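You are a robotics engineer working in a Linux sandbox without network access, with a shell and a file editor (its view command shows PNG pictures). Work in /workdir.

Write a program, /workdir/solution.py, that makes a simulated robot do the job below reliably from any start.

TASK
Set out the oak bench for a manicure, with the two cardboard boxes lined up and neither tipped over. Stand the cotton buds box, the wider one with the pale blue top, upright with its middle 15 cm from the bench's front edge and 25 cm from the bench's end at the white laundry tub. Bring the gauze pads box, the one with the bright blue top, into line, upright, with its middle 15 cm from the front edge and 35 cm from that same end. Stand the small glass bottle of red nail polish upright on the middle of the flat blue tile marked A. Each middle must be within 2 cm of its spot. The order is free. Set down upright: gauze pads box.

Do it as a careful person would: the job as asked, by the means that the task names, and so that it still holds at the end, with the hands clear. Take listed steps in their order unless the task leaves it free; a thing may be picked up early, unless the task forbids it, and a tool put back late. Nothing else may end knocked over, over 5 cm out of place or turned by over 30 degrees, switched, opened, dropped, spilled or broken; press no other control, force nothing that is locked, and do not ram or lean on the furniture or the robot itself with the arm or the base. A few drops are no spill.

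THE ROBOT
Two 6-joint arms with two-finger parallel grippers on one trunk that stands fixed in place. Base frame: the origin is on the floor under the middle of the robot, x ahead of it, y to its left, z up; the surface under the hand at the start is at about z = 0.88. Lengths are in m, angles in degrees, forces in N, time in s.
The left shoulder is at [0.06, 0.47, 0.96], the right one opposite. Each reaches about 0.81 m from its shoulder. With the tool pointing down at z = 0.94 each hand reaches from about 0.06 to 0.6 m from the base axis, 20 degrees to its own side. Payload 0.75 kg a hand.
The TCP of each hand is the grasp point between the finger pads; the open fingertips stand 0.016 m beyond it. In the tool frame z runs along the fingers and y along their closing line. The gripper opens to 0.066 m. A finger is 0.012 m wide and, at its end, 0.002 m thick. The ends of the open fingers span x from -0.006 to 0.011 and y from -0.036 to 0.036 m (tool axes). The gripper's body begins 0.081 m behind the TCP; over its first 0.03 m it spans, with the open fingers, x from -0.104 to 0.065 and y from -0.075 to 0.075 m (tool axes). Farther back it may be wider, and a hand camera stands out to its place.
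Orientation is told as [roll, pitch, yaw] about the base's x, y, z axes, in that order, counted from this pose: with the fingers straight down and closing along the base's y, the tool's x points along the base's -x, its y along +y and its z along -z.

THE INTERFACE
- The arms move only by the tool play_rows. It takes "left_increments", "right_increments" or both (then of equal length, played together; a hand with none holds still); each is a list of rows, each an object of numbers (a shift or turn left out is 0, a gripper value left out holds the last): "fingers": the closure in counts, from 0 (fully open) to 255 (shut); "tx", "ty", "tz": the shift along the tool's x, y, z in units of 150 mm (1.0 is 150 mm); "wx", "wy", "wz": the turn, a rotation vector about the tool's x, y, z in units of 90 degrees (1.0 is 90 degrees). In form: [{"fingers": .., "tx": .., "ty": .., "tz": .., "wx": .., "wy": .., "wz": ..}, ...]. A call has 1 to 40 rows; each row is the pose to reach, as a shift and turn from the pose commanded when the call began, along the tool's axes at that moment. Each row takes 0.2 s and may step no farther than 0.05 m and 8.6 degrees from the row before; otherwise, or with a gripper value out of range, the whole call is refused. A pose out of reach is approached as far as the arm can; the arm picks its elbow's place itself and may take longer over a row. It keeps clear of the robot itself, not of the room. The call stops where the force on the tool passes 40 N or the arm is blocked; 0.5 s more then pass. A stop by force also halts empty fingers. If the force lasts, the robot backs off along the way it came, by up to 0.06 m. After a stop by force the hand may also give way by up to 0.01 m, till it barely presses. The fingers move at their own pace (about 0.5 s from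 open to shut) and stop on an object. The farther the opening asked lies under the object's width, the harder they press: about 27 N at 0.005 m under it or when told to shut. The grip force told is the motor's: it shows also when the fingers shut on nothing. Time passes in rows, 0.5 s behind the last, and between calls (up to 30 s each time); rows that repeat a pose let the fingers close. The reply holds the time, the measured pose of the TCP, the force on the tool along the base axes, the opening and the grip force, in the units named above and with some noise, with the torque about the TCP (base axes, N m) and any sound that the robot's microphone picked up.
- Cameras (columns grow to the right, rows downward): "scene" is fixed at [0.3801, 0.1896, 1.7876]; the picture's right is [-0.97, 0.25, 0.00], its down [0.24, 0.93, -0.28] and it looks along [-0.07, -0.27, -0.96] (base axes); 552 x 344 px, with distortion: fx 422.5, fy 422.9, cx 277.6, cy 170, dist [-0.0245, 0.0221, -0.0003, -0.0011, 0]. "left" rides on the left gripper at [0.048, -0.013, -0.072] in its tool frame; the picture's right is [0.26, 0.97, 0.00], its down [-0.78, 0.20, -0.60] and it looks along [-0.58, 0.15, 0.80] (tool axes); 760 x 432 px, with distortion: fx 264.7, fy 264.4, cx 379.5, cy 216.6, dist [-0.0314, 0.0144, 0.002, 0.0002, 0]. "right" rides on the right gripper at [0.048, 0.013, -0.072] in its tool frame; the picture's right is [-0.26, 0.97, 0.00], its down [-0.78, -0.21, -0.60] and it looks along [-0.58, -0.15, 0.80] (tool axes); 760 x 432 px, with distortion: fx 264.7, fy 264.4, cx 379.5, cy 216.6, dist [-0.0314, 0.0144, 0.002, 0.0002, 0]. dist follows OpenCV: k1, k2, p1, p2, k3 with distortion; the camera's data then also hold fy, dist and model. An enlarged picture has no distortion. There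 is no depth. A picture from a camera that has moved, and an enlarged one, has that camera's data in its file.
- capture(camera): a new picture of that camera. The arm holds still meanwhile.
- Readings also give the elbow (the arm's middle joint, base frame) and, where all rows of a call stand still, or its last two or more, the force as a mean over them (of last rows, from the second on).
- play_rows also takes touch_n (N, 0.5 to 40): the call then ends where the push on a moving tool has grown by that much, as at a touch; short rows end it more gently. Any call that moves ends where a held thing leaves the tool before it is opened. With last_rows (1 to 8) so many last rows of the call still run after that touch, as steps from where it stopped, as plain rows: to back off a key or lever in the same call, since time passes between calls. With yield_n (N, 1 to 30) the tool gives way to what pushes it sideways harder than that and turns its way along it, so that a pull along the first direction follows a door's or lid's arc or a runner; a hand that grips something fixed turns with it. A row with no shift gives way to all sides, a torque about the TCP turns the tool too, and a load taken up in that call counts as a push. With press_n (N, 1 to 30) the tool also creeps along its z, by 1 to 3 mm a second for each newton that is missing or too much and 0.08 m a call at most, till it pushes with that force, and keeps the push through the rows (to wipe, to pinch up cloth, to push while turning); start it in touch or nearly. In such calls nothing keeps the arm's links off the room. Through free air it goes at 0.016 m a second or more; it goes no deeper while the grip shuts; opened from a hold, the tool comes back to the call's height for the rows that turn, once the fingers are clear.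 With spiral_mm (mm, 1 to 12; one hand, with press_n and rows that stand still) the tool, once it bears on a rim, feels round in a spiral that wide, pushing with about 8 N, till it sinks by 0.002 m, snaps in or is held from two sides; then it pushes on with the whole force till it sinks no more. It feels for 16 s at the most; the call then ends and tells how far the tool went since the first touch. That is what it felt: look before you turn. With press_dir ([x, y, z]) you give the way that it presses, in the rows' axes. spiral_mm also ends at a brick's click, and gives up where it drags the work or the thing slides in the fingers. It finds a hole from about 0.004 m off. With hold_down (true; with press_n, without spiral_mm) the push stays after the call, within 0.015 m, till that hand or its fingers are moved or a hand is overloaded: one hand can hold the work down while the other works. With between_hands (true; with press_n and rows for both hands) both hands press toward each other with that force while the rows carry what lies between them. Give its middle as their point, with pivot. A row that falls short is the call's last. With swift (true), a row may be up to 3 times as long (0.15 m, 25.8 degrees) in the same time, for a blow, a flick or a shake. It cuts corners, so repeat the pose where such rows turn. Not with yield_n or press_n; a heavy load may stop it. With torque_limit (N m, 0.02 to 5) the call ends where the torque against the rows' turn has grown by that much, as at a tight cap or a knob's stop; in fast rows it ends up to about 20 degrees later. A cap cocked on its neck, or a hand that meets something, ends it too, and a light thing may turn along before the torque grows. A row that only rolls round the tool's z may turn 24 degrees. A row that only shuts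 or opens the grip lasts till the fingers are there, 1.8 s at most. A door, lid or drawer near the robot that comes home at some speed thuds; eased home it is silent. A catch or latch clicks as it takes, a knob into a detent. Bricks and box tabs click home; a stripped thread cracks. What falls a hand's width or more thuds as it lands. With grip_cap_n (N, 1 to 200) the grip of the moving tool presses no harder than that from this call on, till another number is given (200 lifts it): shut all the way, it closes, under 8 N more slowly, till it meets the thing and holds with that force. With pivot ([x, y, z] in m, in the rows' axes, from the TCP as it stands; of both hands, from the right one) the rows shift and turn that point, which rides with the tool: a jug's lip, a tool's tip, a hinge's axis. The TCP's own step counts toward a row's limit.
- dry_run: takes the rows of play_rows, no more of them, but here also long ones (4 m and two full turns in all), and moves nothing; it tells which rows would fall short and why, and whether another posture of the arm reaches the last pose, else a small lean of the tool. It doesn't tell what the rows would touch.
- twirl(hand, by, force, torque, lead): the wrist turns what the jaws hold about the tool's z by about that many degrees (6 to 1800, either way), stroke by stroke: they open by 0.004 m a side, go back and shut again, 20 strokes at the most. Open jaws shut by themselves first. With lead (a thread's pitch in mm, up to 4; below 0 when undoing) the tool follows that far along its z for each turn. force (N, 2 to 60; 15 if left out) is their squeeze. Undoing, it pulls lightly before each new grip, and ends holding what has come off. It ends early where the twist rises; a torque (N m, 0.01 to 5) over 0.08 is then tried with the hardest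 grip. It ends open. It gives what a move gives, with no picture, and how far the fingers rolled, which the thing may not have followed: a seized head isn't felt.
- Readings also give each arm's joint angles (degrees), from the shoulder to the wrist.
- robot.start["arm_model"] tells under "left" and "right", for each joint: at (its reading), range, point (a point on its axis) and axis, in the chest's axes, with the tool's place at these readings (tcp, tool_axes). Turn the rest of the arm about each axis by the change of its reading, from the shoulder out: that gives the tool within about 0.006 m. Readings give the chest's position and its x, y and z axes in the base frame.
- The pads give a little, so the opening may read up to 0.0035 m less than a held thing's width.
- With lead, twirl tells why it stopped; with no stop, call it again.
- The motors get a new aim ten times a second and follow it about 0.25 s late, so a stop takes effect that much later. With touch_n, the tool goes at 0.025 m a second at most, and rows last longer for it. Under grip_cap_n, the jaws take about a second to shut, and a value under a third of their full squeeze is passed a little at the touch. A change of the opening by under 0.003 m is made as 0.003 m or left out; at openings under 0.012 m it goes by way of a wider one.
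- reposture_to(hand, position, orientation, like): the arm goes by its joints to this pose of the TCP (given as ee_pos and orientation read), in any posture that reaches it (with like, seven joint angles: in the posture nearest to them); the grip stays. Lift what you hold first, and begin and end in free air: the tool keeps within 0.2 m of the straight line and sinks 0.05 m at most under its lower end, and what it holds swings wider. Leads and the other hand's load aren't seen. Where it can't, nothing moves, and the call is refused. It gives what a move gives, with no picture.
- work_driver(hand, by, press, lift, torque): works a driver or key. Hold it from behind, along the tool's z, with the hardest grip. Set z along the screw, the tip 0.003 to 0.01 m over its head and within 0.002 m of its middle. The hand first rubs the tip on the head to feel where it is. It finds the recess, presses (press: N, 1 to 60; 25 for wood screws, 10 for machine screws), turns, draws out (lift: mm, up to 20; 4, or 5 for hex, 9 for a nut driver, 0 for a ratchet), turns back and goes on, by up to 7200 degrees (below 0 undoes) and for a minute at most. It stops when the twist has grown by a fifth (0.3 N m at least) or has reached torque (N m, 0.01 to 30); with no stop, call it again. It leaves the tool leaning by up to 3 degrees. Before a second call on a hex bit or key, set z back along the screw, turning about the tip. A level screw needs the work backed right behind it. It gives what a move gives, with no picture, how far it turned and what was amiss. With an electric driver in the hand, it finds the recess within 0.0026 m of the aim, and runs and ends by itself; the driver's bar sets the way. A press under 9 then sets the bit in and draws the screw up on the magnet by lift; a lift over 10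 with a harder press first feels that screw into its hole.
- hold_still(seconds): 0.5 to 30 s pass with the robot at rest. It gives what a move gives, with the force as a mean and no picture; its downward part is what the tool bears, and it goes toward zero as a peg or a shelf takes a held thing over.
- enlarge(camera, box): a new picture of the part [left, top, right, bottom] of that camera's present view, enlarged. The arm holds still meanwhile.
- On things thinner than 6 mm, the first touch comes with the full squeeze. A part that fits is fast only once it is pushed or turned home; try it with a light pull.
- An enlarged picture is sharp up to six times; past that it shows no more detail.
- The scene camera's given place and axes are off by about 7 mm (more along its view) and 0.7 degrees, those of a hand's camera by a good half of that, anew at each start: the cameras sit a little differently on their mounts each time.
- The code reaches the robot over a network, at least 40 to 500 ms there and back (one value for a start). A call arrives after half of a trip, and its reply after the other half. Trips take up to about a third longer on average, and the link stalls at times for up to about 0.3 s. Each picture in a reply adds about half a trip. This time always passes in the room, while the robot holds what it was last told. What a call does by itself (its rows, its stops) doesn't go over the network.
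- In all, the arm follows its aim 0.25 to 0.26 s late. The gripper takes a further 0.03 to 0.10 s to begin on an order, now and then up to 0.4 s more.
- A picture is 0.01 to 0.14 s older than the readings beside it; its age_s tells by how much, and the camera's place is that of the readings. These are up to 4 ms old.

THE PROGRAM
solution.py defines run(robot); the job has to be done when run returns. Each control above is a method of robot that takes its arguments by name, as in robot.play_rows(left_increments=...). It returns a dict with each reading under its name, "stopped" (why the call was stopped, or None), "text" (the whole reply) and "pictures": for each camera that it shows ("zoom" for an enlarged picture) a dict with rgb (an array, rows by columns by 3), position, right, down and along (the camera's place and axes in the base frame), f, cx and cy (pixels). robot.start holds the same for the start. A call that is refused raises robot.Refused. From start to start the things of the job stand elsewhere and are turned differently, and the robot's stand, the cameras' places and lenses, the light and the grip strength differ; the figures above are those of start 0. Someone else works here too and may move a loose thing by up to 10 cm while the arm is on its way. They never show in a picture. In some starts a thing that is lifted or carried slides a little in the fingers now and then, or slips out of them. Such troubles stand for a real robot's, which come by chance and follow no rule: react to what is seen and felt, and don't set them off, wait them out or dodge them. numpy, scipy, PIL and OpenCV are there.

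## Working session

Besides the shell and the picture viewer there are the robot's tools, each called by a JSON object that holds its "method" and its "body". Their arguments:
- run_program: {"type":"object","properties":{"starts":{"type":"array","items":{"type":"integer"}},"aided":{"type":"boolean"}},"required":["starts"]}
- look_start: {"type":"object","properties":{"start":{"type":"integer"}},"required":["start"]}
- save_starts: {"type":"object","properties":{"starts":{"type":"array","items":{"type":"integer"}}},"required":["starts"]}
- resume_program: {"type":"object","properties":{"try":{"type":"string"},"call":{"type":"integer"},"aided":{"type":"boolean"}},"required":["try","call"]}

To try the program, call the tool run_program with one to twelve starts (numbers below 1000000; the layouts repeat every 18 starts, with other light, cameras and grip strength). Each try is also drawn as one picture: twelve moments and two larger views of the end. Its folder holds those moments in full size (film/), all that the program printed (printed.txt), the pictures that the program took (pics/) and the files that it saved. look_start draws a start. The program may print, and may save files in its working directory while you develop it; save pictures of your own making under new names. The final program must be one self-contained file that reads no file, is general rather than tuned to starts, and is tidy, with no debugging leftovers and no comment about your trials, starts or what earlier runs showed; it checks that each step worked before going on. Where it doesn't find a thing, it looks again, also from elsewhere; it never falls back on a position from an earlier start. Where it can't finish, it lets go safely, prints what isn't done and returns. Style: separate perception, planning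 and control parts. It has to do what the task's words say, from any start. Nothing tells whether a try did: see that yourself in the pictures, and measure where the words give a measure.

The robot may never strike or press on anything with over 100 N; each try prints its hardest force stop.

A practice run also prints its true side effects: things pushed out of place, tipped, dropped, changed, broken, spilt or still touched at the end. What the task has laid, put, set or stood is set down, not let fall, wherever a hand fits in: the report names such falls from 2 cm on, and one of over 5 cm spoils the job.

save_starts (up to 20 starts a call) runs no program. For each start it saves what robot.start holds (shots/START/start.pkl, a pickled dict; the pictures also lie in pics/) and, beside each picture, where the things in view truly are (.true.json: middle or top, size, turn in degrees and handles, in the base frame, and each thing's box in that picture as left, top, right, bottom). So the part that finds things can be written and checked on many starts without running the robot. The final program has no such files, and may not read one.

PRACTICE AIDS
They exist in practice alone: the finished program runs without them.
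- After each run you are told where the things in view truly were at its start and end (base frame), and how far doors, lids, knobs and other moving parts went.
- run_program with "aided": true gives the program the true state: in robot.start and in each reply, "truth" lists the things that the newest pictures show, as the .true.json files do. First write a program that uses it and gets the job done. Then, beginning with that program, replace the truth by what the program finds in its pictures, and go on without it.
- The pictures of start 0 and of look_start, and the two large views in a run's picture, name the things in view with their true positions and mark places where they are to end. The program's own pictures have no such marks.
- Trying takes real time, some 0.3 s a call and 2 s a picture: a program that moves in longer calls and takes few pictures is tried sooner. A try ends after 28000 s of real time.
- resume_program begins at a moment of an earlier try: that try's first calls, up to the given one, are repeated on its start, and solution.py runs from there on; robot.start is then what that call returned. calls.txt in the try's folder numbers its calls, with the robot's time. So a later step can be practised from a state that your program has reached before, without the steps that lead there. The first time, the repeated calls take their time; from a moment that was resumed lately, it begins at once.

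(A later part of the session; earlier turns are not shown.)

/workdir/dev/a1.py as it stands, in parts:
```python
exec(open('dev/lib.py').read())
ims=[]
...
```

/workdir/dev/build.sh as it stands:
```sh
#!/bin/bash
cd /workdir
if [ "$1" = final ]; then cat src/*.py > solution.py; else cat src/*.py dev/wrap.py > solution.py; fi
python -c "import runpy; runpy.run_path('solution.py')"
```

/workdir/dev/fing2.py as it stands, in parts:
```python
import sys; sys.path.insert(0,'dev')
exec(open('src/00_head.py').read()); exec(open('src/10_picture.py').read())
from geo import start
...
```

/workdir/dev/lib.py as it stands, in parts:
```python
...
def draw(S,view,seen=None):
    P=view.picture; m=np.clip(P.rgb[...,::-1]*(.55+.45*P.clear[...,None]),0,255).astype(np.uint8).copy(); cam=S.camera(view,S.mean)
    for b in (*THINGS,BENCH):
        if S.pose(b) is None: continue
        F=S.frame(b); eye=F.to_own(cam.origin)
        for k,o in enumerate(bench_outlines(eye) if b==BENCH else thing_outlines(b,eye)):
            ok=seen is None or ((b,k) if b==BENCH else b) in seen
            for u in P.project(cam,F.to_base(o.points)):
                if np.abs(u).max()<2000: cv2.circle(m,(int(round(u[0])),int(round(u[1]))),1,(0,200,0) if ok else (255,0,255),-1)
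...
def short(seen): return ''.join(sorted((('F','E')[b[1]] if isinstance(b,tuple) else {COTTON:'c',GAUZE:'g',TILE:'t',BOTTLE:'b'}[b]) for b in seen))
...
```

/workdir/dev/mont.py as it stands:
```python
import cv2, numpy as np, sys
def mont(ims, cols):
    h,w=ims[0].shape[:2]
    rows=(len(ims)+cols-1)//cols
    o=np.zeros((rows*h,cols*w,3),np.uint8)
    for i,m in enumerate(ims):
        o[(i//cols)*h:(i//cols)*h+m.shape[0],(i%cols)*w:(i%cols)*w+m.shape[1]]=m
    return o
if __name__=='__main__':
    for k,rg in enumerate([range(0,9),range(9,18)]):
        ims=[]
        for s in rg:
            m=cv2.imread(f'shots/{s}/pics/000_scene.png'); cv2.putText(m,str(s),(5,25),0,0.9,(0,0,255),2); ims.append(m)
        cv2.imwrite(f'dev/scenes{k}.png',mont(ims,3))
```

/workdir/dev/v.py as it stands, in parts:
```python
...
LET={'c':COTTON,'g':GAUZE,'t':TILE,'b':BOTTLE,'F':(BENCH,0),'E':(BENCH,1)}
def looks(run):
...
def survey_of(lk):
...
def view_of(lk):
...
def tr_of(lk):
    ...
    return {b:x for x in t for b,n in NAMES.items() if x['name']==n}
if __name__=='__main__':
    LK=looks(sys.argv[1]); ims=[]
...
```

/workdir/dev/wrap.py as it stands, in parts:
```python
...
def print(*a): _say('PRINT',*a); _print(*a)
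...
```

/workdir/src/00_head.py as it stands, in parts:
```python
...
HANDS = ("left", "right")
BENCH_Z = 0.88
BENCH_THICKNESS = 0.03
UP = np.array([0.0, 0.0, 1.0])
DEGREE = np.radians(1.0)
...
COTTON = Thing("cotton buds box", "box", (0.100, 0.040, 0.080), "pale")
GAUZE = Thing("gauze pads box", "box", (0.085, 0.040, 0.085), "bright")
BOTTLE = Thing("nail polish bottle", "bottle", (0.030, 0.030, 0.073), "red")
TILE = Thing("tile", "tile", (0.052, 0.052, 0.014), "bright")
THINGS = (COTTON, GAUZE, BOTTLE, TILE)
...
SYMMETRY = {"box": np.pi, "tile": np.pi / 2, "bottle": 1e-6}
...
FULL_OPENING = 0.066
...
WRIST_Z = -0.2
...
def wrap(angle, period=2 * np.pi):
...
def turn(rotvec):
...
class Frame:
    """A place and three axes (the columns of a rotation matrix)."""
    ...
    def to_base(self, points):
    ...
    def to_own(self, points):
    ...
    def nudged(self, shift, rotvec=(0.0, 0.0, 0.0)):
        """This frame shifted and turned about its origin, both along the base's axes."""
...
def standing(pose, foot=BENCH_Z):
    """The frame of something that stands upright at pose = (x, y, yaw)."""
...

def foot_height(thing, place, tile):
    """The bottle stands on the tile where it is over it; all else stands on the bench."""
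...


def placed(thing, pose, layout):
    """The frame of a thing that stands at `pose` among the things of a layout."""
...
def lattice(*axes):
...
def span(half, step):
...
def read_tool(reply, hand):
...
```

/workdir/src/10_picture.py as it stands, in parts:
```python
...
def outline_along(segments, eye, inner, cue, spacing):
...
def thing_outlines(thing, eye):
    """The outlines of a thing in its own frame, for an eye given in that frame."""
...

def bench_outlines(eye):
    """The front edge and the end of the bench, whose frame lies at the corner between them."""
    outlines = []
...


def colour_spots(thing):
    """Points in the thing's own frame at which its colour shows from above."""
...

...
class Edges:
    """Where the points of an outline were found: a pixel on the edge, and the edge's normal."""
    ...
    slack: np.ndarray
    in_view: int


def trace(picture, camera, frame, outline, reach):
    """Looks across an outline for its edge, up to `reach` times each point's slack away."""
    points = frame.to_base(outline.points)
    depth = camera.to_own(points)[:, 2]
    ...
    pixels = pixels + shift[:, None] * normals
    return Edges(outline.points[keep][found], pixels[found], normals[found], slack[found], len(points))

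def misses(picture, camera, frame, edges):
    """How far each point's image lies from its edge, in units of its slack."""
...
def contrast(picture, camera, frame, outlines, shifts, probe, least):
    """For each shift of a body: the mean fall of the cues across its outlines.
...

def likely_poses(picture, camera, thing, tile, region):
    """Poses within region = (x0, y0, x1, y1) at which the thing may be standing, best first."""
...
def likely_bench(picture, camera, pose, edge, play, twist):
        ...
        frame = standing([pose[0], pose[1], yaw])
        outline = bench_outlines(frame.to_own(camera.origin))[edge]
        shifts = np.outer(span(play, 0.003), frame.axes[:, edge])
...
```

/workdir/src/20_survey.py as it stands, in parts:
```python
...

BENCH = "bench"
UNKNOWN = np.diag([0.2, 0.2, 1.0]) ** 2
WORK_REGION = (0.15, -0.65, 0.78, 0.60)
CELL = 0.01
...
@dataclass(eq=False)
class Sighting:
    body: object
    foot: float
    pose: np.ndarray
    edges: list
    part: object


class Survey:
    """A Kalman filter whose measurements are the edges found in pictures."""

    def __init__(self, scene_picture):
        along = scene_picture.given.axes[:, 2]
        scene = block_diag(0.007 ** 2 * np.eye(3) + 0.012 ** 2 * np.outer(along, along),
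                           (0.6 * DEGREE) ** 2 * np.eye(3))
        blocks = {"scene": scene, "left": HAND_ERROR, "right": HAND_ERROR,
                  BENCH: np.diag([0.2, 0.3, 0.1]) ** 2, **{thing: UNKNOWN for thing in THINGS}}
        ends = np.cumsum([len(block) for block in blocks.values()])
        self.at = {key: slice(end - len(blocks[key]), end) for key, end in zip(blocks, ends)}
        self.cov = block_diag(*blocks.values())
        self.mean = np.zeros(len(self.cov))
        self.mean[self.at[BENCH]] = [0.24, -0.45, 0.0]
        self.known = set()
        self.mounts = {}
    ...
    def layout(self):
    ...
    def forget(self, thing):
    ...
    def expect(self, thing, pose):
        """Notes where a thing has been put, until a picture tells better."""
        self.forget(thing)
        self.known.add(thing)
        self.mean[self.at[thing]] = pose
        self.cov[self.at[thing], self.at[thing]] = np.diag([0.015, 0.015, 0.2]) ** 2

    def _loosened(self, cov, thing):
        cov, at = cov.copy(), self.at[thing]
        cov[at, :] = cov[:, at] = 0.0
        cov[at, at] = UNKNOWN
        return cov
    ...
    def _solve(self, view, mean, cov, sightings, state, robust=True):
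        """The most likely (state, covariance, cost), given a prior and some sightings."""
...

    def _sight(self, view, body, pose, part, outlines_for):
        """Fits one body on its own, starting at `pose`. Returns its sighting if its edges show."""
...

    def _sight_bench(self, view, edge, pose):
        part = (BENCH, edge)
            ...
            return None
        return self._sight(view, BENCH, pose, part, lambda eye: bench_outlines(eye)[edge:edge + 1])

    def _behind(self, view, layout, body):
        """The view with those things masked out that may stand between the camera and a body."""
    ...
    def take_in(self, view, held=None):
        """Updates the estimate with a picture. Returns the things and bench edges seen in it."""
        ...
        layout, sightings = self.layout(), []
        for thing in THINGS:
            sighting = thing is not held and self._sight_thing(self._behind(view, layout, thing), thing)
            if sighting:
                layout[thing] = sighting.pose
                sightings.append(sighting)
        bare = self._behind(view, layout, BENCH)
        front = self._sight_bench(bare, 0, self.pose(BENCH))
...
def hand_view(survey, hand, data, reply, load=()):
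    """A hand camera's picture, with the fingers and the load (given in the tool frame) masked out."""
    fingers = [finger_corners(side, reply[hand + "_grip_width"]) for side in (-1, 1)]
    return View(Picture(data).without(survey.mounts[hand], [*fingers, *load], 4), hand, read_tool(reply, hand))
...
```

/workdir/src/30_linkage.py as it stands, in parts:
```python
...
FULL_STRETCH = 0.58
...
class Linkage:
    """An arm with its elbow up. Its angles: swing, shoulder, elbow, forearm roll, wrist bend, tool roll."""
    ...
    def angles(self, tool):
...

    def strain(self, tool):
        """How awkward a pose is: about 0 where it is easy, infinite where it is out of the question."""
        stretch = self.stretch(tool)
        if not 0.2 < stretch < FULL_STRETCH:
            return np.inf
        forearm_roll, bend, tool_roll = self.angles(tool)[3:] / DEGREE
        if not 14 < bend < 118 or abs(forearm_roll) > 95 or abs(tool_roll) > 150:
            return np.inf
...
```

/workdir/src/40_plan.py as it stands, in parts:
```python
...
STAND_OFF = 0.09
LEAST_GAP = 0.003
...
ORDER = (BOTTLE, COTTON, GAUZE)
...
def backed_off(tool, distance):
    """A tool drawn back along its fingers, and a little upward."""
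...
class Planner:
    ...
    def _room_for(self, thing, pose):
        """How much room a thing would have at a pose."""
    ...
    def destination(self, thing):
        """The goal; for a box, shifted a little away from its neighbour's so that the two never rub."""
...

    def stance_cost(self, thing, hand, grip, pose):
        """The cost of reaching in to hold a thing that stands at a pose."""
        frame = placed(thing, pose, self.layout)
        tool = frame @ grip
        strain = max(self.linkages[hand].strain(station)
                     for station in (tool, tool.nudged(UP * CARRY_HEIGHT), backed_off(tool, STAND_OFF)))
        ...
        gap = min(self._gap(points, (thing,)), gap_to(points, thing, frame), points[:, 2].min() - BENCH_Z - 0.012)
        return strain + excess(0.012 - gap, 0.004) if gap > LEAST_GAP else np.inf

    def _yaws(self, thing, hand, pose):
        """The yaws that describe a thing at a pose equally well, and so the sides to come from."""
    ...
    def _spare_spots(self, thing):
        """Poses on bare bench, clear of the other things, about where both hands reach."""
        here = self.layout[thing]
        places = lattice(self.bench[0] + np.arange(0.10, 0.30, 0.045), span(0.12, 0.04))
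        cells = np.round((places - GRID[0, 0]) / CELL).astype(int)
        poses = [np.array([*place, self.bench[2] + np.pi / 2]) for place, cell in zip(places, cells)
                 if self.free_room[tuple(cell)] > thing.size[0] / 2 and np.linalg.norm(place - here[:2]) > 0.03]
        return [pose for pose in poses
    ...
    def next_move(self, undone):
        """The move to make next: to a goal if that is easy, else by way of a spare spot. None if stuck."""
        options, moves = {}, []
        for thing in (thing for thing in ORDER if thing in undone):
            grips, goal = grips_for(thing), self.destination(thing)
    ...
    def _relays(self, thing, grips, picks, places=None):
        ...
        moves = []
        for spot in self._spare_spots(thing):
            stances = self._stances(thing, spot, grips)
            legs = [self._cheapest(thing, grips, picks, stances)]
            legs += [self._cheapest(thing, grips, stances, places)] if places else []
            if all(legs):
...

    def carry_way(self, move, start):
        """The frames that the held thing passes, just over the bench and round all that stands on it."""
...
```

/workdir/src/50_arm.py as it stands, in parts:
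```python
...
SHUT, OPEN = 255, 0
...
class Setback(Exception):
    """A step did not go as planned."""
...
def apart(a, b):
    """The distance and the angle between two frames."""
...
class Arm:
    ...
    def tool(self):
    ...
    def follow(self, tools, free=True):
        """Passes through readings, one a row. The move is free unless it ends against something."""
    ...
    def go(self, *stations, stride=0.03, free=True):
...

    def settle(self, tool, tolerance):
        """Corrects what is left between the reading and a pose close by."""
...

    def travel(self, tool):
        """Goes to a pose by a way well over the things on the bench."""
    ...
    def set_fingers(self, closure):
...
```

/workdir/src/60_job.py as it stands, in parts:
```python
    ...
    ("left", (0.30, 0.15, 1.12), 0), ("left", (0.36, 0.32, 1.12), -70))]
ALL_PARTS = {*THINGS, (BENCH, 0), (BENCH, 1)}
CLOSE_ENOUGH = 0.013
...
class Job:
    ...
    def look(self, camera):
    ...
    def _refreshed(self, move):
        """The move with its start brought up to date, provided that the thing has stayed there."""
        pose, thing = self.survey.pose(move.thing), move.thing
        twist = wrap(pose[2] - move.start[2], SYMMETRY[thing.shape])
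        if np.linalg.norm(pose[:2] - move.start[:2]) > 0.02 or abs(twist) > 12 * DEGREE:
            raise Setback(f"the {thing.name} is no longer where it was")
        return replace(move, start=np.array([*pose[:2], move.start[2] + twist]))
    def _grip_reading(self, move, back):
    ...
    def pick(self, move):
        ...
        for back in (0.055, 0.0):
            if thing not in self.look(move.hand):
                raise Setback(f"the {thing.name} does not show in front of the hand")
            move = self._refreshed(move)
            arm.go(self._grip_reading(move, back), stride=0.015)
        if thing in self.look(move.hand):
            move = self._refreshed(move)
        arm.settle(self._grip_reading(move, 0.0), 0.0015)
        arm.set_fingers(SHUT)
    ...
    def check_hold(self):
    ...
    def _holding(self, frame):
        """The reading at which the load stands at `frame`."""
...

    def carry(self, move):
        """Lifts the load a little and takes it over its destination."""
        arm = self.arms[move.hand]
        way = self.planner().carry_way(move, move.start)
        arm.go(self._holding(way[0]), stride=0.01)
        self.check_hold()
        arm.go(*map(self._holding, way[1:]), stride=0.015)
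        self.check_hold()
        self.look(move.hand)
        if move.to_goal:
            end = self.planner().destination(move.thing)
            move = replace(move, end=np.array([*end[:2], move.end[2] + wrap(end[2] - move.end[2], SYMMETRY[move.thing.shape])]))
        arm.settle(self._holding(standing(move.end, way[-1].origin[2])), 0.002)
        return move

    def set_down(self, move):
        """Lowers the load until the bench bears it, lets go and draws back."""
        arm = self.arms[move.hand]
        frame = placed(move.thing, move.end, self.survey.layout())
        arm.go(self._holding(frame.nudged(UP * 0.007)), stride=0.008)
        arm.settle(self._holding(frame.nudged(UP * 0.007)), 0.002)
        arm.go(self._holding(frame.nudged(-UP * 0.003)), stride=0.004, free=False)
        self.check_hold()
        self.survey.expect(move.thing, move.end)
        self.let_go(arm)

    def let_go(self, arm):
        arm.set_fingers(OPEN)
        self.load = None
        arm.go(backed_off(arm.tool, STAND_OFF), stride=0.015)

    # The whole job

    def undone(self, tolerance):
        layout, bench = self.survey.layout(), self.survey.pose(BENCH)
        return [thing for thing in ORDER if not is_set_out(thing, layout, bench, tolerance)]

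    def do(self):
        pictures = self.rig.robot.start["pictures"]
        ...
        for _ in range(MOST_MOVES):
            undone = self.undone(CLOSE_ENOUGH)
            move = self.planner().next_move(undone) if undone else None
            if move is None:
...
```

View /workdir/dev/t.png

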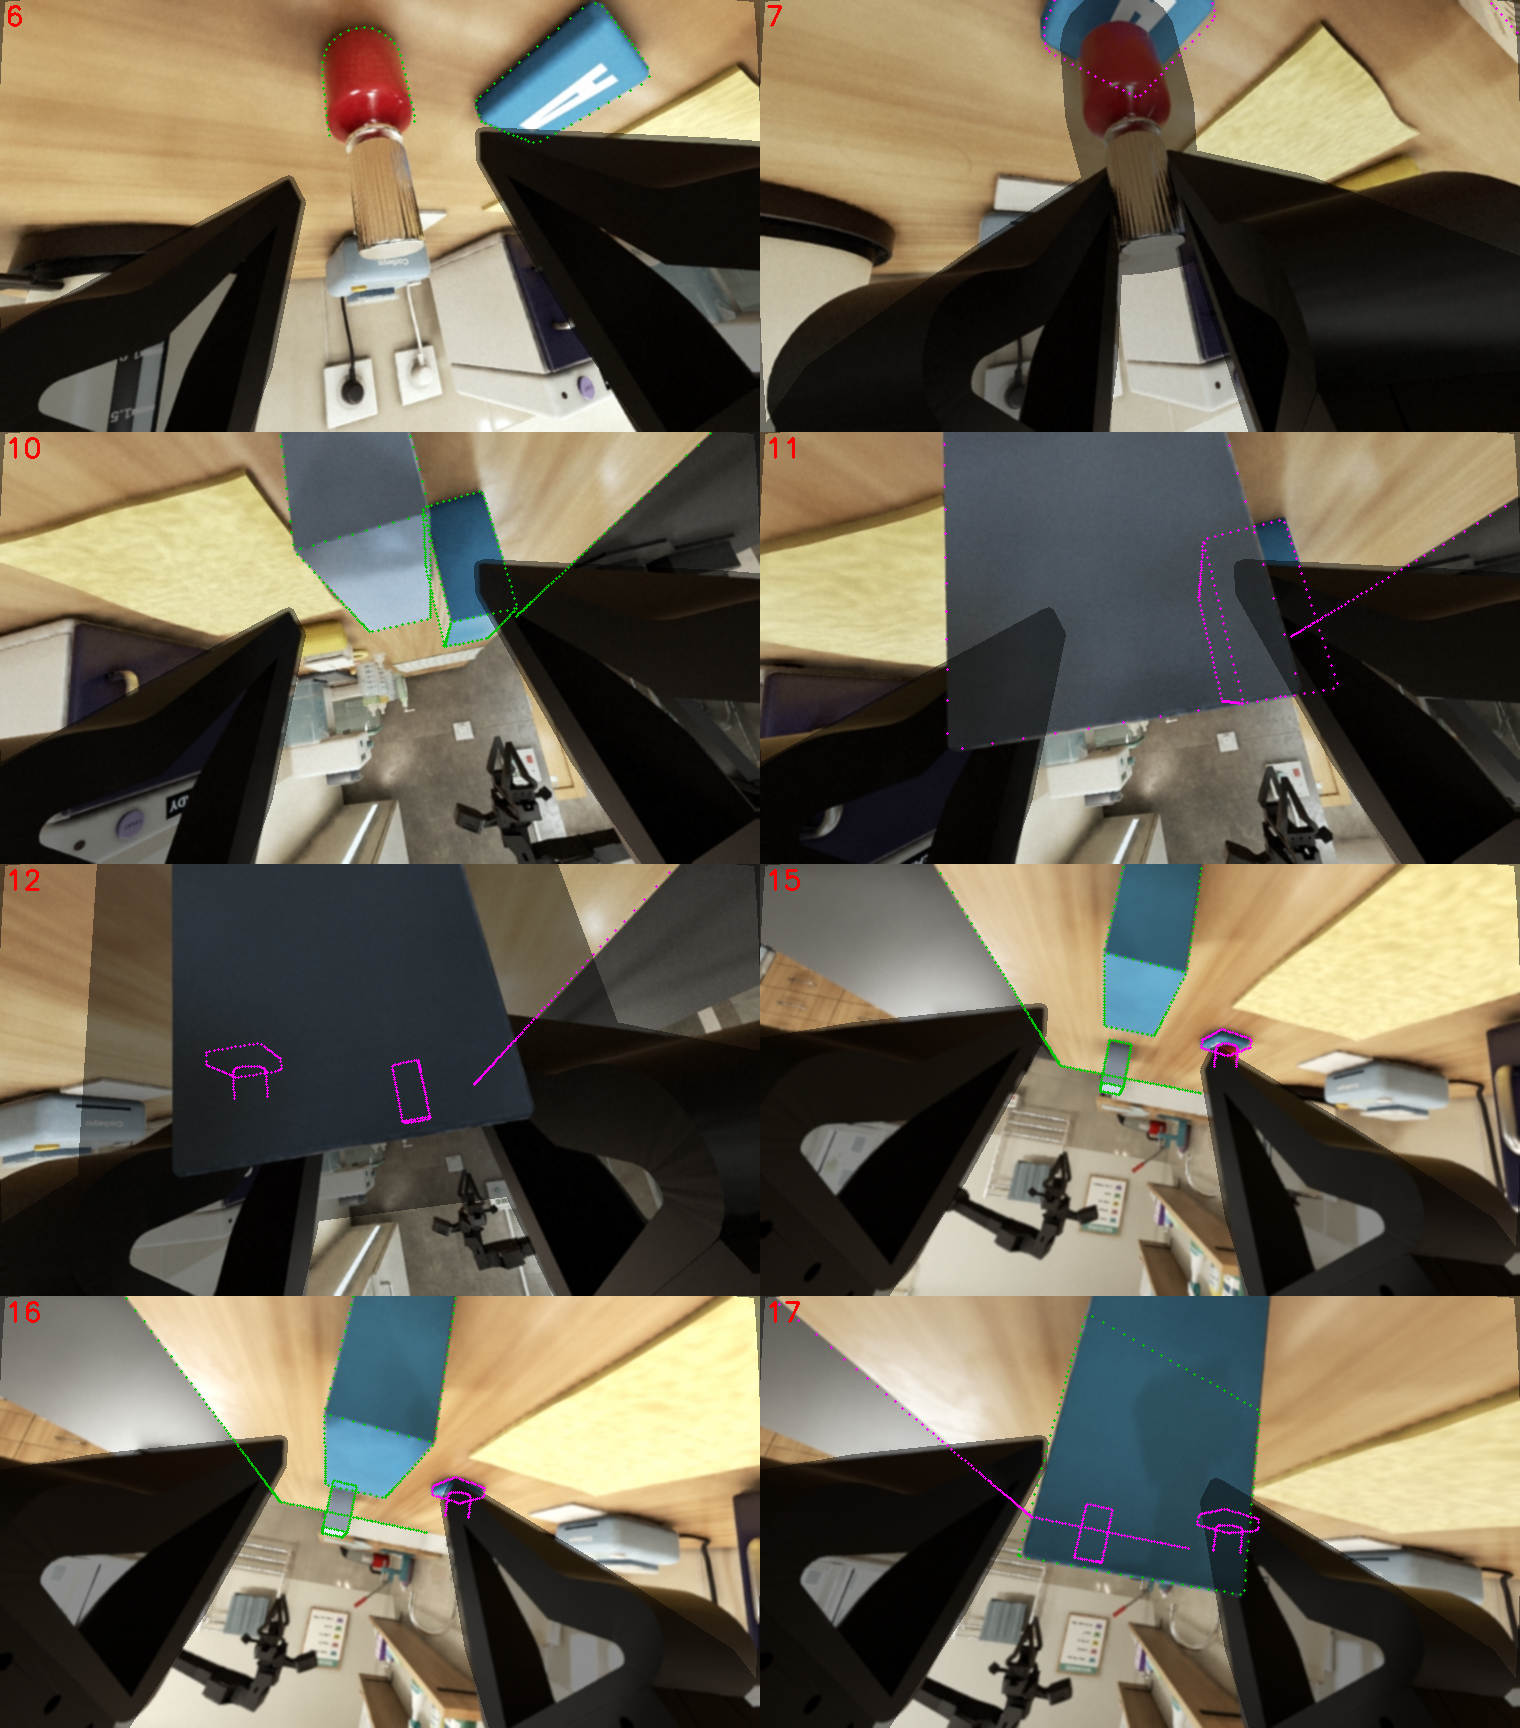

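```bash
cd /workdir; python - <<'E'
s=open('src/20_survey.py').read()
a=s.index("    def _sight(self"); b=s.index("    def _sight_bench")
s=s[:a]+'''    def _sight(self, view, part, pose, prior):
        """Fits one thing or bench edge on its own, starting at `pose`, and tells how well it shows."""
        body = BENCH if part in BENCH_EDGES else part
        picture, at = view.picture, self.at[body]
        foot = foot_height(body, pose, self.pose(TILE))
        mean, cov = self.mean.copy(), self._loosened(self.cov, body, prior)
        mean[at] = pose
        state = mean
        for reach in (5, 3, 2):
            camera, frame = self.camera(view, state), standing(state[at], foot)
            eye = frame.to_own(camera.origin)
            outlines = [bench_outline(eye, part[1])] if body == BENCH else thing_outlines(body, eye)
            outlines = [outline for outline in outlines if outline.cue or reach < 5]
            edges = [trace(picture, camera, frame, outline, reach) for outline in outlines]
            if sum(len(e.points) for e in edges) < LEAST_POINTS:
                break
            state, _, _ = self._solve(view, mean, cov, [Sighting(part, body, foot, pose, edges)], state)
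        camera, frame = self.camera(view, state), standing(state[at], foot)
        edges = [e.only(np.abs(misses(picture, camera, frame, e)) < 1.0) for e in edges]
        cued = [(outline, e) for outline, e in zip(outlines, edges) if outline.cue]
        return Sighting(part, body, foot, state[at], edges, found=sum(len(e.points) for _, e in cued),
                        in_view=sum(e.in_view for _, e in cued), whole=sum(len(o.points) for o, _ in cued))

    def _sight_thing(self, view, thing):
        """Looks for a thing at its last place and, unless it plainly stands there, all round.

        Returns a sighting or None, and whether that last place is in view and empty.
        """
        picture, camera, old = view.picture, self.camera(view, self.mean), self.pose(thing)
        best, vacated = None, False
        if old is not None:
            foot = foot_height(thing, old, self.pose(TILE))
            near = self._sight(view, thing, nearest_fit(picture, camera, thing, foot, old), NEARBY)
            vacated = near.in_view > max(2 * LEAST_POINTS, 0.3 * near.whole) and near.share < 0.25
            if near.shows(0.6, 0.2):
                best = near
        if camera.origin[2] > BENCH_Z + thing.size[2] + 0.02 and not (best and best.share > 0.88):
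            region = WORK_REGION if old is None or vacated else (*(old[:2] - 0.2), *(old[:2] + 0.2))
            for pose in likely_poses(picture, camera, thing, self.pose(TILE), region)[:3]:
                if old is not None:
                    pose[2] = old[2] + wrap(pose[2] - old[2], SYMMETRY[thing.shape])
                found = self._sight(view, thing, pose, UNKNOWN)
                if found.shows(0.68, 0.45) and (best is None or found.found > 1.1 * best.found):
                    best = found
        return best, vacated

'''+s[b:]
s=s.replace('''        return self._sight(view, BENCH, pose, part, lambda eye: bench_outlines(eye)[edge:edge + 1])
''','''        sighting = self._sight(view, part, pose, UNKNOWN)
        return sighting if sighting.shows(0.6, 0.12) else None
''')
a=s.index("class Sighting"); b=s.index("class Survey")
s=s[:a]+'''class Sighting:
    """The edges of a thing, or one edge of the bench, as found in a picture.

    Of the `whole` number of points on its outline, some are in view and some of those were found.
    """
    part: object
    body: object
    foot: float
    pose: np.ndarray
    edges: list
    found: int = 0
    in_view: int = 0
    whole: int = 0

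    @property
    def share(self):
        return self.found / max(self.in_view, 1)

    def shows(self, share_in_view, share_of_whole):
        return self.share >= share_in_view and self.found >= max(LEAST_POINTS, share_of_whole * self.whole)


'''+s[b:]
s=s.replace('''    def _loosened(self, cov, thing):
        cov, at = cov.copy(), self.at[thing]
        cov[at, :] = cov[:, at] = 0.0
        cov[at, at] = UNKNOWN''','''    def _loosened(self, cov, body, prior=UNKNOWN):
        cov, at = cov.copy(), self.at[body]
        cov[at, :] = cov[:, at] = 0.0
        cov[at, at] = prior''')
s=s.replace('''        self.forget(thing)
        self.known.add(thing)
        self.mean[self.at[thing]] = pose
        self.cov[self.at[thing], self.at[thing]] = np.diag([0.015, 0.015, 0.2]) ** 2
''','''        self.known.add(thing)
        self.mean[self.at[thing]] = pose
        self.cov = self._loosened(self.cov, thing, NEARBY)
''')
s=s.replace('''WORK_REGION =''','''NEARBY = np.diag([0.01, 0.01, 0.1]) ** 2
LEAST_POINTS = 10
WORK_REGION =''',1)
s=s.replace('''BENCH = "bench"\n''','''BENCH = "bench"\nBENCH_EDGES = ((BENCH, 0), (BENCH, 1))\n''')
s=s.replace('''        for thing in THINGS:
            sighting = thing is not held and self._sight_thing(self._behind(view, layout, thing), thing)
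            if sighting:
                layout[thing] = sighting.pose
                sightings.append(sighting)
''','''        for thing in (thing for thing in THINGS if thing is not held):
            sighting, vacated = self._sight_thing(self._behind(view, layout, thing), thing)
            if sighting:
                layout[thing] = sighting.pose
                sightings.append(sighting)
            elif vacated:
                self.forget(thing)
''')
open('src/20_survey.py','w').write(s)

s=open('src/10_picture.py').read()
a=s.index("def bench_outlines"); b=s.index("def colour_spots")
s=s[:a]+'''def bench_outline(eye, edge):
    """The front edge (0) or the end (1) of the bench, whose frame lies at the corner between them."""
    corner = -UP * BENCH_THICKNESS * (eye[edge] < 0)
    far = ([0.0, 0.95, 0.0], [0.42, 0.0, 0.0])[edge]
    return outline_along([(corner, corner + far)], eye, np.array([0.3, 0.5, 0.0]), "oak", 0.008)


'''+s[b:]
s=s.replace("bench_outlines(frame.to_own(camera.origin))[edge]","bench_outline(frame.to_own(camera.origin), edge)")
s=s.replace('''    in_view: int

''','''    in_view: int

    def only(self, chosen):
        return Edges(self.points[chosen], self.pixels[chosen], self.normals[chosen], self.slack[chosen], self.in_view)

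''',1)
s=s.replace("    return Edges(outline.points[keep][found], pixels[found], normals[found], slack[found], len(points))","    return Edges(outline.points[keep], pixels, normals, slack, len(points)).only(found)")
s=s.replace('''def likely_poses(''','''def nearest_fit(picture, camera, thing, foot, pose):
    """The pose within a centimetre or so of `pose` at which the thing's outline shows best."""
    frame = standing(pose, foot)
    outlines = thing_outlines(thing, frame.to_own(camera.origin))
    shifts = lattice(span(0.012, 0.002), span(0.012, 0.002), [0.0])
    least = 0.25 * sum(len(outline.points) for outline in outlines if outline.cue)
    scores = contrast(picture, camera, frame, outlines, shifts, 0.003, least) - 5 * np.linalg.norm(shifts, axis=1)
    return pose + shifts[scores.argmax()]


def likely_poses(''')
open('src/10_picture.py','w').write(s)
s=open('dev/lib.py').read()
s=s.replace("bench_outlines(eye) if","[bench_outline(eye,0),bench_outline(eye,1)] if")
open('dev/lib.py','w').write(s)
E
cat > dev/rp.py <<'E'
# replay: each logged look from the logged prior state with the current perception code
from v import *
def replay(run,which=None,verbose=True):
    LK=looks(run); res=[]
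    for i,lk in enumerate(LK):
        if i==0 or which and i not in which: continue
        S=survey_of(LK[i-1]); S.mounts=survey_of(lk).mounts
        now={LET[x] for x in lk['state']['known']}
        v=view_of(lk); held=None
        for t in THINGS:
            if t in S.known and t not in now and lk['reply'].get(v.source+'_grip_width',min(lk['reply']['left_grip_width'],lk['reply']['right_grip_width']))<.05: S.forget(t); held=t
            if t not in S.known and t in now and v.source=='scene' and i>3: S.expect(t,lk['state']['mean'][S.at[t]]+[.004,-.003,.02])
        for j in range(i):
            if LK[j]['state']['source'] in HANDS: h=LK[j]['state']['source']; S.last_tools[h]=read_tool(LK[j]['reply'],h)
        info={}; old=S._sight_thing
        def spy(view,t):
            r=old(view,t); info[t]=r; return r
        S._sight_thing=spy
        t0=time.time(); seen=S.take_in(v,held); T=tr_of(lk); txt=''
        for t,(sg,vac) in info.items():
            if sg:
                e=(S.pose(t)[:2]-T[t]['centre'][:2])*1e3 if t in T else [np.nan]*2
                txt+=f" {short([t])}:{sg.found}/{sg.in_view}/{sg.whole}({e[0]:.0f},{e[1]:.0f})"+('!!' if np.hypot(*e)>12 else '')
            elif vac: txt+=f" {short([t])}:VACATED"
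        line=f"{i} {v.source[:1]} {''.join(sorted(lk['state']['seen']))}>{short(seen)} c{S.cost:.0f}{txt} {time.time()-t0:.1f}s"
        if verbose: print(line)
        res.append((line,S,v,seen))
    return res
if __name__=='__main__':
    res=replay(sys.argv[1],list(map(int,sys.argv[2:])))
    if len(sys.argv)>2: cv2.imwrite('/workdir/dev/t.png',mont([draw(S,v,seen) for l,S,v,seen in res],2))
E
cd dev; python rp.py 008_start1 | head -24; python rp.py 008_start6
```

```text
1 l > c0 0.1s
2 r EFbt>EFbcgt c23 c:39/39/110(nan,nan) g:40/41/104(nan,nan) b:54/57/57(nan,nan) t:21/26/57(nan,nan) 0.1s
3 s EFbcgt>EFbcgt c15 c:90/92/110(3,-2) g:101/104/104(3,-1) b:51/58/58(3,-5) t:35/56/56(8,-5) 0.1s
4 r bt>bct c27 c:25/25/110(1,1) b:56/57/57(2,-1) t:51/51/57(5,1) 0.1s
5 r bt>bt c12 b:56/56/56(5,-3) t:53/53/57(8,-1) 0.2s
6 r bt>bt c8 b:34/37/37(5,-3) t:40/42/55(7,-1) 0.1s
7 r >t c1 t:14/14/57(7,-1) 0.1s
8 s EFbcgt>EFbcgt c14 c:89/93/110(2,1) g:101/104/104(2,2) b:25/38/38(3,1) t:25/35/56(6,-1) 0.1s
9 r Fcg>Fcg c4 c:71/74/110(2,0) g:50/51/104(1,1) 0.1s
10 r Fcg>Fcg c3 c:75/78/110(1,0) g:42/44/104(1,1) 0.1s
11 r >c c0 c:16/20/60(1,0) 0.1s
12 r > c0 0.0s
13 s EFcgt>EFcgt c11 c:107/110/110(1,-2) g:102/104/104(1,1) t:26/34/56(6,-2) 0.1s
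14 s Fbcgt>Fbcgt c18 c:107/110/110(1,-2) g:102/104/104(1,2) b:28/38/38(2,-0) t:33/40/56(5,-2) 0.1s
15 l EFcg>EFbcgt c16 c:80/110/110(1,-3) g:81/81/104(1,0) b:16/16/37(3,-2) t:38/41/57(5,-3) 0.4s
16 l EFcg>EFcgt c8 c:77/90/110(1,-2) g:82/82/104(0,1) t:25/33/57(4,-2) 0.3s
17 l g>g c0 g:34/35/62(0,1) 0.1s
18 s EFcgt>EFbcgt c13 c:107/110/110(2,-3) g:102/104/104(1,0) b:25/37/37(3,-1) t:26/37/56(5,-2) 0.3s
19 s Fbcgt>Fbcgt c16 c:108/110/110(1,-3) g:102/104/104(1,1) b:25/37/37(2,-1) t:33/40/56(6,-3) 0.1s
20 l EFbcgt>EFbcgt c14 c:80/110/110(1,-3) g:79/79/104(0,1) b:24/25/37(3,-2) t:40/40/57(5,-2) 0.3s
21 l EFcg>EFcgt c8 c:76/89/110(1,-2) g:81/81/104(0,1) t:26/35/57(4,-2) 0.3s
22 l g>g c0 g:32/32/62(0,1) 0.1s
23 s EFbcgt>EFcgt c12 c:107/110/110(1,-3) g:102/104/104(1,0) t:26/37/56(5,-2) 0.3s
24 l EFbcgt>EFbcgt c10 c:80/110/110(1,-3) g:78/78/104(1,0) b:26/27/37(3,-1) t:39/41/57(4,-1) 0.3s
1 l Fcg>Fcg c10 c:75/110/110(nan,nan) g:104/104/104(nan,nan) 0.3s
2 r EFbt>EFbt c25 g:VACATED b:56/58/58(nan,nan) t:53/57/57(nan,nan) 0.3s
3 s Fbcgt>Fbcgt c18 c:79/86/110(5,4) g:103/104/104(3,3) b:31/38/38(12,3)!! t:56/56/56(10,3) 0.1s
4 r b>bt c7 b:25/37/37(10,3) t:23/25/58(7,3) 0.1s
5 r bt>bt c6 b:54/57/57(9,3) t:40/40/58(7,4) 0.1s
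6 r bt>bt c7 b:48/56/56(8,3) t:36/36/56(6,4) 0.2s
7 r c>ct c6 c:66/80/110(1,4) t:22/22/57(5,3) 0.2s
8 s Fbcgt>Fbcgt c15 c:78/86/110(2,4) g:102/104/104(0,2) b:28/37/37(5,2) t:38/40/56(6,2) 0.1s
9 r Fcg>Fcg c12 c:104/104/110(1,3) g:52/77/104(0,2) 0.2s
10 r Fc>Fc c2 c:110/110/110(1,3) 0.2s
11 r c>c c1 c:75/106/110(1,3) 0.1s
12 s Fbcgt>Fbcgt c13 c:76/86/110(1,3) g:102/104/104(-0,2) b:28/37/37(4,2) t:38/40/56(5,1) 0.2s
13 r Fcg>Fc c3 c:107/107/110(1,3) 0.2s
14 r Fc>Fc c2 c:110/110/110(1,3) 0.2s
15 r c>c c1 c:72/103/110(1,3) 0.1s
16 s Fbgt>Fbcgt c14 c:76/86/110(1,3) g:102/104/104(-0,2) b:30/37/37(3,2) t:38/40/56(5,1) 0.2s
17 s Fbgt>Fbcgt c10 c:73/86/110(1,2) g:102/104/104(-0,1) b:28/37/37(4,1) t:40/41/56(5,1) 0.2s
18 r EF>EF c2 0.1s
19 r EFbgt>EFbgt c9 g:103/104/104(0,2) b:52/58/58(4,2) t:32/34/58(5,2) 0.1s
20 r Fbct>Fbcgt c11 c:88/110/110(1,1) g:21/22/104(0,2) b:53/57/57(4,1) t:40/46/59(5,2) 0.3s
21 r Fcg>Fcg c8 c:110/110/110(0,2) g:49/72/104(-1,2) 0.2s
22 r Fc>Fc c2 c:110/110/110(0,1) 0.2s
23 r c>c c2 c:74/108/110(0,2) 0.1s
24 r F>F c0 0.1s
25 s Fbcgt>Fbcgt c11 c:108/110/110(6,-1) g:102/104/104(-1,2) b:31/38/38(3,2) t:38/40/56(4,2) 0.1s
26 l Fbgt>Fbgt c17 g:74/74/104(-1,2) b:33/37/37(3,2) t:31/39/57(3,1) 0.3s
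27 l EFbgt>EFbgt c12 g:70/72/104(-1,2) b:33/36/36(3,1) t:26/29/57(3,2) 0.2s
28 l >g c1 g:23/23/62(-1,2) 0.1s
29 l F>F c1 0.1s
30 s Fbcgt>Fbcgt c6 c:84/84/110(5,-1) g:103/104/104(3,-0) b:30/37/37(3,2) t:37/42/56(5,2) 0.1s
```

```bash
cd /workdir; cat > dev/lag.py <<'E'
from lib import *
np.set_printoptions(precision=2)
def events(run):
    L=pickle.load(open(f'/workdir/runs/{run}/log.pkl','rb')); d=L[0][2]
    chest=Frame(np.array(d['chest position']),np.array(d['chest axes']).T)
    K={h:Linkage(d['arm_model'][h],chest) for h in HANDS}; cmd={}; last=d; out=[]
    for n,k,r in L[1:]:
        if n=='reposture_to': cmd[k['hand']]=read_tool(last,k['hand'])
        if n=='play_rows':
            h='left' if 'left_increments' in k else 'right'; w=k[h+'_increments'][-1]
            c0=K[h].angles(cmd[h])
            cmd[h]=cmd[h]@Frame(np.array([w['tx'],w['ty'],w['tz']])*.15,turn(np.array([w['wx'],w['wy'],w['wz']])*np.pi/2))
            T=read_tool(r,h); a=K[h].angles(T); a0=K[h].angles(read_tool(last,h)); c=K[h].angles(cmd[h])
            out.append((h,len(k[h+'_increments']),'fingers' in w,(a-a0)/DEGREE,(c-c0)/DEGREE,(a-c)/DEGREE,np.hypot(*(T.to_base(UP*WRIST_Z)-K[h].shoulder)[:2]),r[h+'_grip_width']))
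        if n in('play_rows','reposture_to'): last=r
    return out
if __name__=='__main__':
    for h,n,f,mv,dc,off,rw,w in events(sys.argv[1])[:42]:
        print(h[0],f'{n:2d}','F' if f else ' ',' | '.join(f'{mv[j]:6.2f} {dc[j]:6.2f} >{off[j]:5.2f}' for j in (0,1,2,4)),f'{rw:.2f} {w:.3f}')
E
cd dev; python lag.py 008_start0
```

```text
l 17    59.77  59.87 >-0.10 | -42.06 -43.25 > 1.39 |  35.77  35.03 > 0.70 |   5.54   5.75 >-0.17 0.24 0.066
r 13   -37.89 -38.12 > 0.22 | -35.03 -35.91 > 1.12 |  23.63  23.59 >-0.03 |  10.97  11.09 >-0.02 0.23 0.066
r 14    23.48  23.74 >-0.04 |  24.62  25.66 > 0.08 |   3.22   3.19 > 0.00 | -66.96 -67.34 > 0.36 0.35 0.066
r  6     0.08   0.12 >-0.08 |   5.82   5.76 > 0.14 |  -1.03  -1.73 > 0.70 |  -5.32  -5.13 > 0.17 0.37 0.066
r  8     0.05  -0.00 >-0.03 |  10.20  10.09 > 0.24 |  -3.87  -4.17 > 1.00 |  -5.42  -5.35 > 0.10 0.41 0.066
r  2    -0.13  -0.43 > 0.27 |   0.34   0.31 > 0.26 |  -0.47  -0.29 > 0.82 |  -0.23  -0.48 > 0.36 0.41 0.066
r  2 F  -0.36   0.00 >-0.09 |   0.17   0.00 > 0.43 |  -0.35   0.00 > 0.47 |  -0.15   0.00 > 0.20 0.41 0.018
r  7     0.14   0.18 >-0.13 |  -1.94  -3.90 > 2.39 |  -2.95  -3.24 > 0.76 |   5.21   5.41 >-0.00 0.41 0.018
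r 13     0.91   0.71 > 0.07 |  24.02  26.18 > 0.24 | -39.60 -40.01 > 1.17 |  15.57  15.66 >-0.09 0.53 0.018
r  2    -0.00   0.36 >-0.30 |   0.22   0.11 > 0.36 |  -0.49  -0.46 > 1.13 |   0.17   0.00 > 0.08 0.53 0.018
r  2     0.11  -0.00 >-0.19 |  -0.00  -2.71 > 3.07 |  -0.50  -0.05 > 0.69 |   0.09  -0.27 > 0.44 0.54 0.018
r  5     0.08  -0.02 >-0.09 |   0.20   2.96 > 0.31 |   2.00   2.37 > 0.33 |  -1.90  -1.51 > 0.06 0.53 0.018
r  2    -0.01   0.02 >-0.11 |   0.36   0.00 > 0.67 |  -1.07  -1.13 > 0.38 |   0.30   0.00 > 0.36 0.54 0.018
r  2     0.04   0.00 >-0.08 |  -0.12  -2.69 > 3.24 |   0.30   0.89 >-0.21 |   0.02   0.06 > 0.33 0.54 0.018
r  6     0.02  -0.00 >-0.06 |  -0.25   0.00 > 2.99 |   1.23   1.57 >-0.55 |  -0.78  -1.64 > 1.19 0.53 0.018
r  2 F   0.02   0.00 >-0.03 |  -0.23   0.00 > 2.76 |   0.76   0.00 > 0.21 |  -1.03   0.00 > 0.15 0.53 0.066
r 10    -0.05   0.07 >-0.15 | -15.44 -15.28 > 2.59 |  10.16  10.49 >-0.11 |   5.38   5.45 > 0.09 0.48 0.066
r 18   -24.59 -24.70 >-0.04 | -48.15 -46.65 > 1.10 |  32.58  32.56 >-0.09 |  54.66  54.80 >-0.05 0.22 0.066
r 20    32.54  32.63 >-0.12 |  48.57  49.43 > 0.24 | -32.13 -32.38 > 0.15 | -39.47 -39.89 > 0.38 0.48 0.066
r  6     1.79   1.68 >-0.02 |   3.51   3.44 > 0.32 |   0.59   0.41 > 0.34 |  -5.10  -4.60 >-0.12 0.49 0.066
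r  8     2.15   2.30 >-0.17 |   7.32   7.31 > 0.33 |  -2.90  -3.32 > 0.75 |  -4.58  -5.27 > 0.57 0.51 0.066
r  2     0.21   0.13 >-0.09 |   0.12   0.07 > 0.39 |  -0.27   0.00 > 0.49 |  -0.21  -0.14 > 0.51 0.51 0.066
r  2     0.01   0.00 >-0.09 |  -0.00   0.00 > 0.38 |   0.36   0.79 > 0.06 |  -0.38  -0.00 > 0.12 0.51 0.066
r  2 F   0.03   0.00 >-0.06 |   0.17   0.00 > 0.55 |  -0.02   0.00 > 0.04 |   0.46   0.00 > 0.58 0.51 0.039
r  6    -0.08  -0.19 > 0.06 |  -0.85  -2.95 > 2.65 |  -3.29  -4.13 > 0.88 |   3.77   4.36 >-0.01 0.52 0.039
r 21   -24.44 -24.33 >-0.05 | -33.59 -32.67 > 1.73 |  50.79  51.62 > 0.05 |  -1.30  -1.11 >-0.20 0.33 0.039
r  6    -0.11   0.20 >-0.37 |   1.61   3.10 > 0.25 |   1.58   1.81 >-0.17 |  -2.34  -3.07 > 0.53 0.33 0.039
r  2     0.19   0.00 >-0.18 |   0.08   0.05 > 0.28 |   0.29   0.16 >-0.04 |  -0.32  -0.09 > 0.29 0.33 0.039
r  6     0.02  -0.00 >-0.15 |   0.51   1.00 >-0.21 |   0.82   0.93 >-0.14 |  -1.34  -1.42 > 0.38 0.33 0.039
r  2 F  -0.01   0.00 >-0.16 |   0.28   0.00 > 0.07 |   0.18   0.00 > 0.04 |  -0.09   0.00 > 0.29 0.33 0.066
r 10    -8.67  -8.81 >-0.02 |  -9.58 -11.42 > 1.91 |  -6.72  -7.25 > 0.58 |  17.86  18.03 > 0.12 0.32 0.066
r 20    -3.51  -3.48 >-0.05 | -18.38 -16.39 >-0.08 |  -9.14  -9.40 > 0.84 |  32.75  33.20 >-0.33 0.22 0.066
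l 21   -25.53 -25.51 > 0.08 |  16.67  17.50 >-0.01 |  12.67  13.18 >-0.33 | -34.18 -34.54 > 0.40 0.32 0.066
l  6    -3.40  -3.54 > 0.22 |   4.29   4.24 > 0.04 |   2.51   2.28 >-0.10 |  -6.68  -6.53 > 0.26 0.33 0.066
l  8    -5.66  -5.70 > 0.25 |   6.91   6.78 > 0.17 |   1.64   1.64 >-0.10 |  -9.46  -9.57 > 0.37 0.35 0.066
l  2 F  -0.04   0.00 > 0.22 |   0.06   0.00 > 0.24 |  -0.00   0.00 >-0.10 |   0.03   0.00 > 0.40 0.35 0.066
l 10    10.02  10.30 >-0.06 | -10.00 -11.52 > 1.75 |  -4.47  -5.09 > 0.52 |  16.35  16.68 > 0.07 0.33 0.066
l 21    24.22  24.43 >-0.27 | -17.87 -15.94 >-0.18 | -11.50 -11.75 > 0.77 |  33.55  33.69 >-0.06 0.24 0.066
l 21   -24.50 -25.12 > 0.35 |  17.01  17.00 >-0.17 |  12.10  12.77 > 0.11 | -33.85 -34.27 > 0.36 0.32 0.066
l  6    -4.09  -4.09 > 0.34 |   3.73   3.56 > 0.01 |   2.12   2.33 >-0.10 |  -6.69  -6.88 > 0.55 0.33 0.066
l  8    -5.97  -5.73 > 0.11 |   6.95   6.95 > 0.01 |   1.59   1.70 >-0.20 |  -9.75  -9.54 > 0.33 0.35 0.066
l  2 F  -0.07   0.00 > 0.04 |   0.15   0.00 > 0.16 |   0.31   0.00 > 0.11 |  -0.21   0.00 > 0.12 0.35 0.039
```

```bash
cd /workdir; python - <<'E'
s=open('src/50_arm.py').read()
a=s.index("    def settle"); b=s.index("    def travel")
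s=s[:a]+'''    def settle(self, tool, tolerances):
        """Corrects what is left between the reading and a pose close by, given tolerances along its axes."""
        for _ in range(2):
            if (np.abs(tool.to_own(self.tool.origin)) > tolerances).any() or apart(self.tool, tool)[1] > 1.5 * DEGREE:
                self.follow([tool])

'''+s[b:]
open('src/50_arm.py','w').write(s)

s=open('src/40_plan.py').read()
s=s.replace('''    def carry_way(self''','''    def redirected(self, move):
        """A move under way, with its end brought up to date or, if that has become unfit, replaced."""
        thing = move.thing
        ends = [(move.end, False)]
        if move.to_goal:
            ends = [(self.destination(thing), True)] if thing is not BOTTLE or TILE in self.layout else []
        spares = sorted(self._spare_spots(thing), key=lambda spot: np.linalg.norm(spot[:2] - move.end[:2]))
        for end, to_goal in ends + [(spot, False) for spot in [move.start, *spares]]:
            yaw = move.end[2] + wrap(end[2] - move.end[2], SYMMETRY[thing.shape])
            for pose in [np.array([*end[:2], choice]) for choice in (yaw, *self._yaws(thing, move.hand, end))]:
                if (abs(wrap(pose[2] - move.end[2])) < np.pi / 2 and self._room_for(thing, pose) > LEAST_GAP
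                        and np.isfinite(self.stance_cost(thing, move.hand, move.grip, pose, spare=0.004))):
                    return replace(move, end=pose, to_goal=to_goal)
        return replace(move, end=move.start, to_goal=False)

    def carry_way(self''')
s=s.replace('''    def stance_cost(self, thing, hand, grip, pose):
        """The cost of reaching in to hold a thing that stands at a pose."""''','''    def stance_cost(self, thing, hand, grip, pose, spare=0.0):
        """The cost of reaching in to hold a thing that stands at a pose, with `spare` metres of leniency."""''')
s=s.replace("self.linkages[hand].strain(station)","self.linkages[hand].strain(station, spare)")
s=s.replace("if gap > LEAST_GAP else np.inf","if gap + spare > LEAST_GAP else np.inf")
s=s.replace('''        here = self.layout[thing]
        places =''','''        places =''')
s=s.replace(" and np.linalg.norm(place - here[:2]) > 0.03]","]")
s=s.replace('''        for spot in self._spare_spots(thing):
            stances =''','''        for spot in self._spare_spots(thing):
            if np.linalg.norm(spot[:2] - self.layout[thing][:2]) < 0.03:
                continue
            stances =''')
s=s.replace("for thing in (thing for thing in ORDER if thing in undone):","for thing in undone:")
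open('src/40_plan.py','w').write(s)

s=open('src/30_linkage.py').read()
s=s.replace("def strain(self, tool):","def strain(self, tool, spare=0.0):")
s=s.replace("stretch < FULL_STRETCH:","stretch < FULL_STRETCH + 2 * spare:").replace("if not 14 < bend < 118","if not 14 - 700 * spare < bend < 118")
open('src/30_linkage.py','w').write(s)

s=open('src/60_job.py').read()
s=s.replace('''        pose, thing = self.survey.pose(move.thing), move.thing
        twist =''','''        pose, thing = self.survey.pose(move.thing), move.thing
        if pose is None:
            raise Setback(f"the {thing.name} is no longer where it was")
        twist =''')
s=s.replace('''        if thing in self.look(move.hand):
            move = self._refreshed(move)
        arm.settle(self._grip_reading(move, 0.0), 0.0015)''','''        self.look(move.hand)
        move = self._refreshed(move)
        arm.settle(self._grip_reading(move, 0.0), (0.004, 0.002, 0.004))''')
a=s.index("    def carry("); b=s.index("    # The whole job")
s=s[:a]+'''    def carry(self, move):
        """Lifts the load a little and takes it over its destination, with stops to look ahead."""
        arm, here = self.arms[move.hand], move.start
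        arm.go(self._holding(self.planner().carry_way(move, here)[0]), stride=0.01)
        for _ in range(6):
            self.check_hold()
            self.look(move.hand)
            self.look("scene")
            planner = self.planner()
            move = planner.redirected(move)
            if np.linalg.norm(here[:2] - move.end[:2]) < 0.008:
                return move
            way = planner.carry_way(move, here)
            early = [frame for frame in way if np.linalg.norm(frame.origin[:2] - move.end[:2]) > 0.05]
            way = early if len(early) > 3 else way
            arm.go(*map(self._holding, way[1:]), stride=0.015)
            here = pose_of(way[-1])
        raise Setback(f"the place for the {move.thing.name} keeps changing")

    def set_down(self, move):
        """Lowers the load until the bench bears it, lets go and draws back."""
        arm = self.arms[move.hand]
        frame = placed(move.thing, move.end, self.survey.layout())
        arm.go(self._holding(frame.nudged(UP * 0.009)), stride=0.008)
        arm.settle(self._holding(frame.nudged(UP * 0.009)), (0.004, 0.003, 0.004))
        arm.go(self._holding(frame.nudged(-UP * 0.003)), stride=0.004, free=False)
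        self.check_hold()
        self.survey.expect(move.thing, move.end)
        self.let_go(arm)

    def let_go(self, arm):
        if arm.opening < FULL_OPENING - 0.003:
            arm.set_fingers(OPEN)
        self.load = None
        if arm.tool.origin[2] < BENCH_Z + 0.12:
            arm.go(backed_off(arm.tool, STAND_OFF), stride=0.015)

'''+s[b:]
s=s.replace('''            undone = self.undone(CLOSE_ENOUGH)
            move = self.planner().next_move(undone) if undone else None''','''            ready = [thing for thing in self.undone(CLOSE_ENOUGH) if self.survey.known >= NEEDS[thing]]
            move = self.planner().next_move(ready)''')
s=s.replace("ALL_PARTS = {*THINGS, (BENCH, 0), (BENCH, 1)}","ALL_PARTS = {*THINGS, *BENCH_EDGES}\nNEEDS = {BOTTLE: {BOTTLE, TILE}, COTTON: {COTTON, *BENCH_EDGES}, GAUZE: {GAUZE, *BENCH_EDGES}}")
open('src/60_job.py','w').write(s)
s=open('src/00_head.py').read()
s=s.replace('''def foot_height(''','''def pose_of(frame):
    return np.array([*frame.origin[:2], np.arctan2(frame.axes[1, 0], frame.axes[0, 0])])


def foot_height(''')
open('src/00_head.py','w').write(s)
E
dev/build.sh
```

```text
(no output)
```

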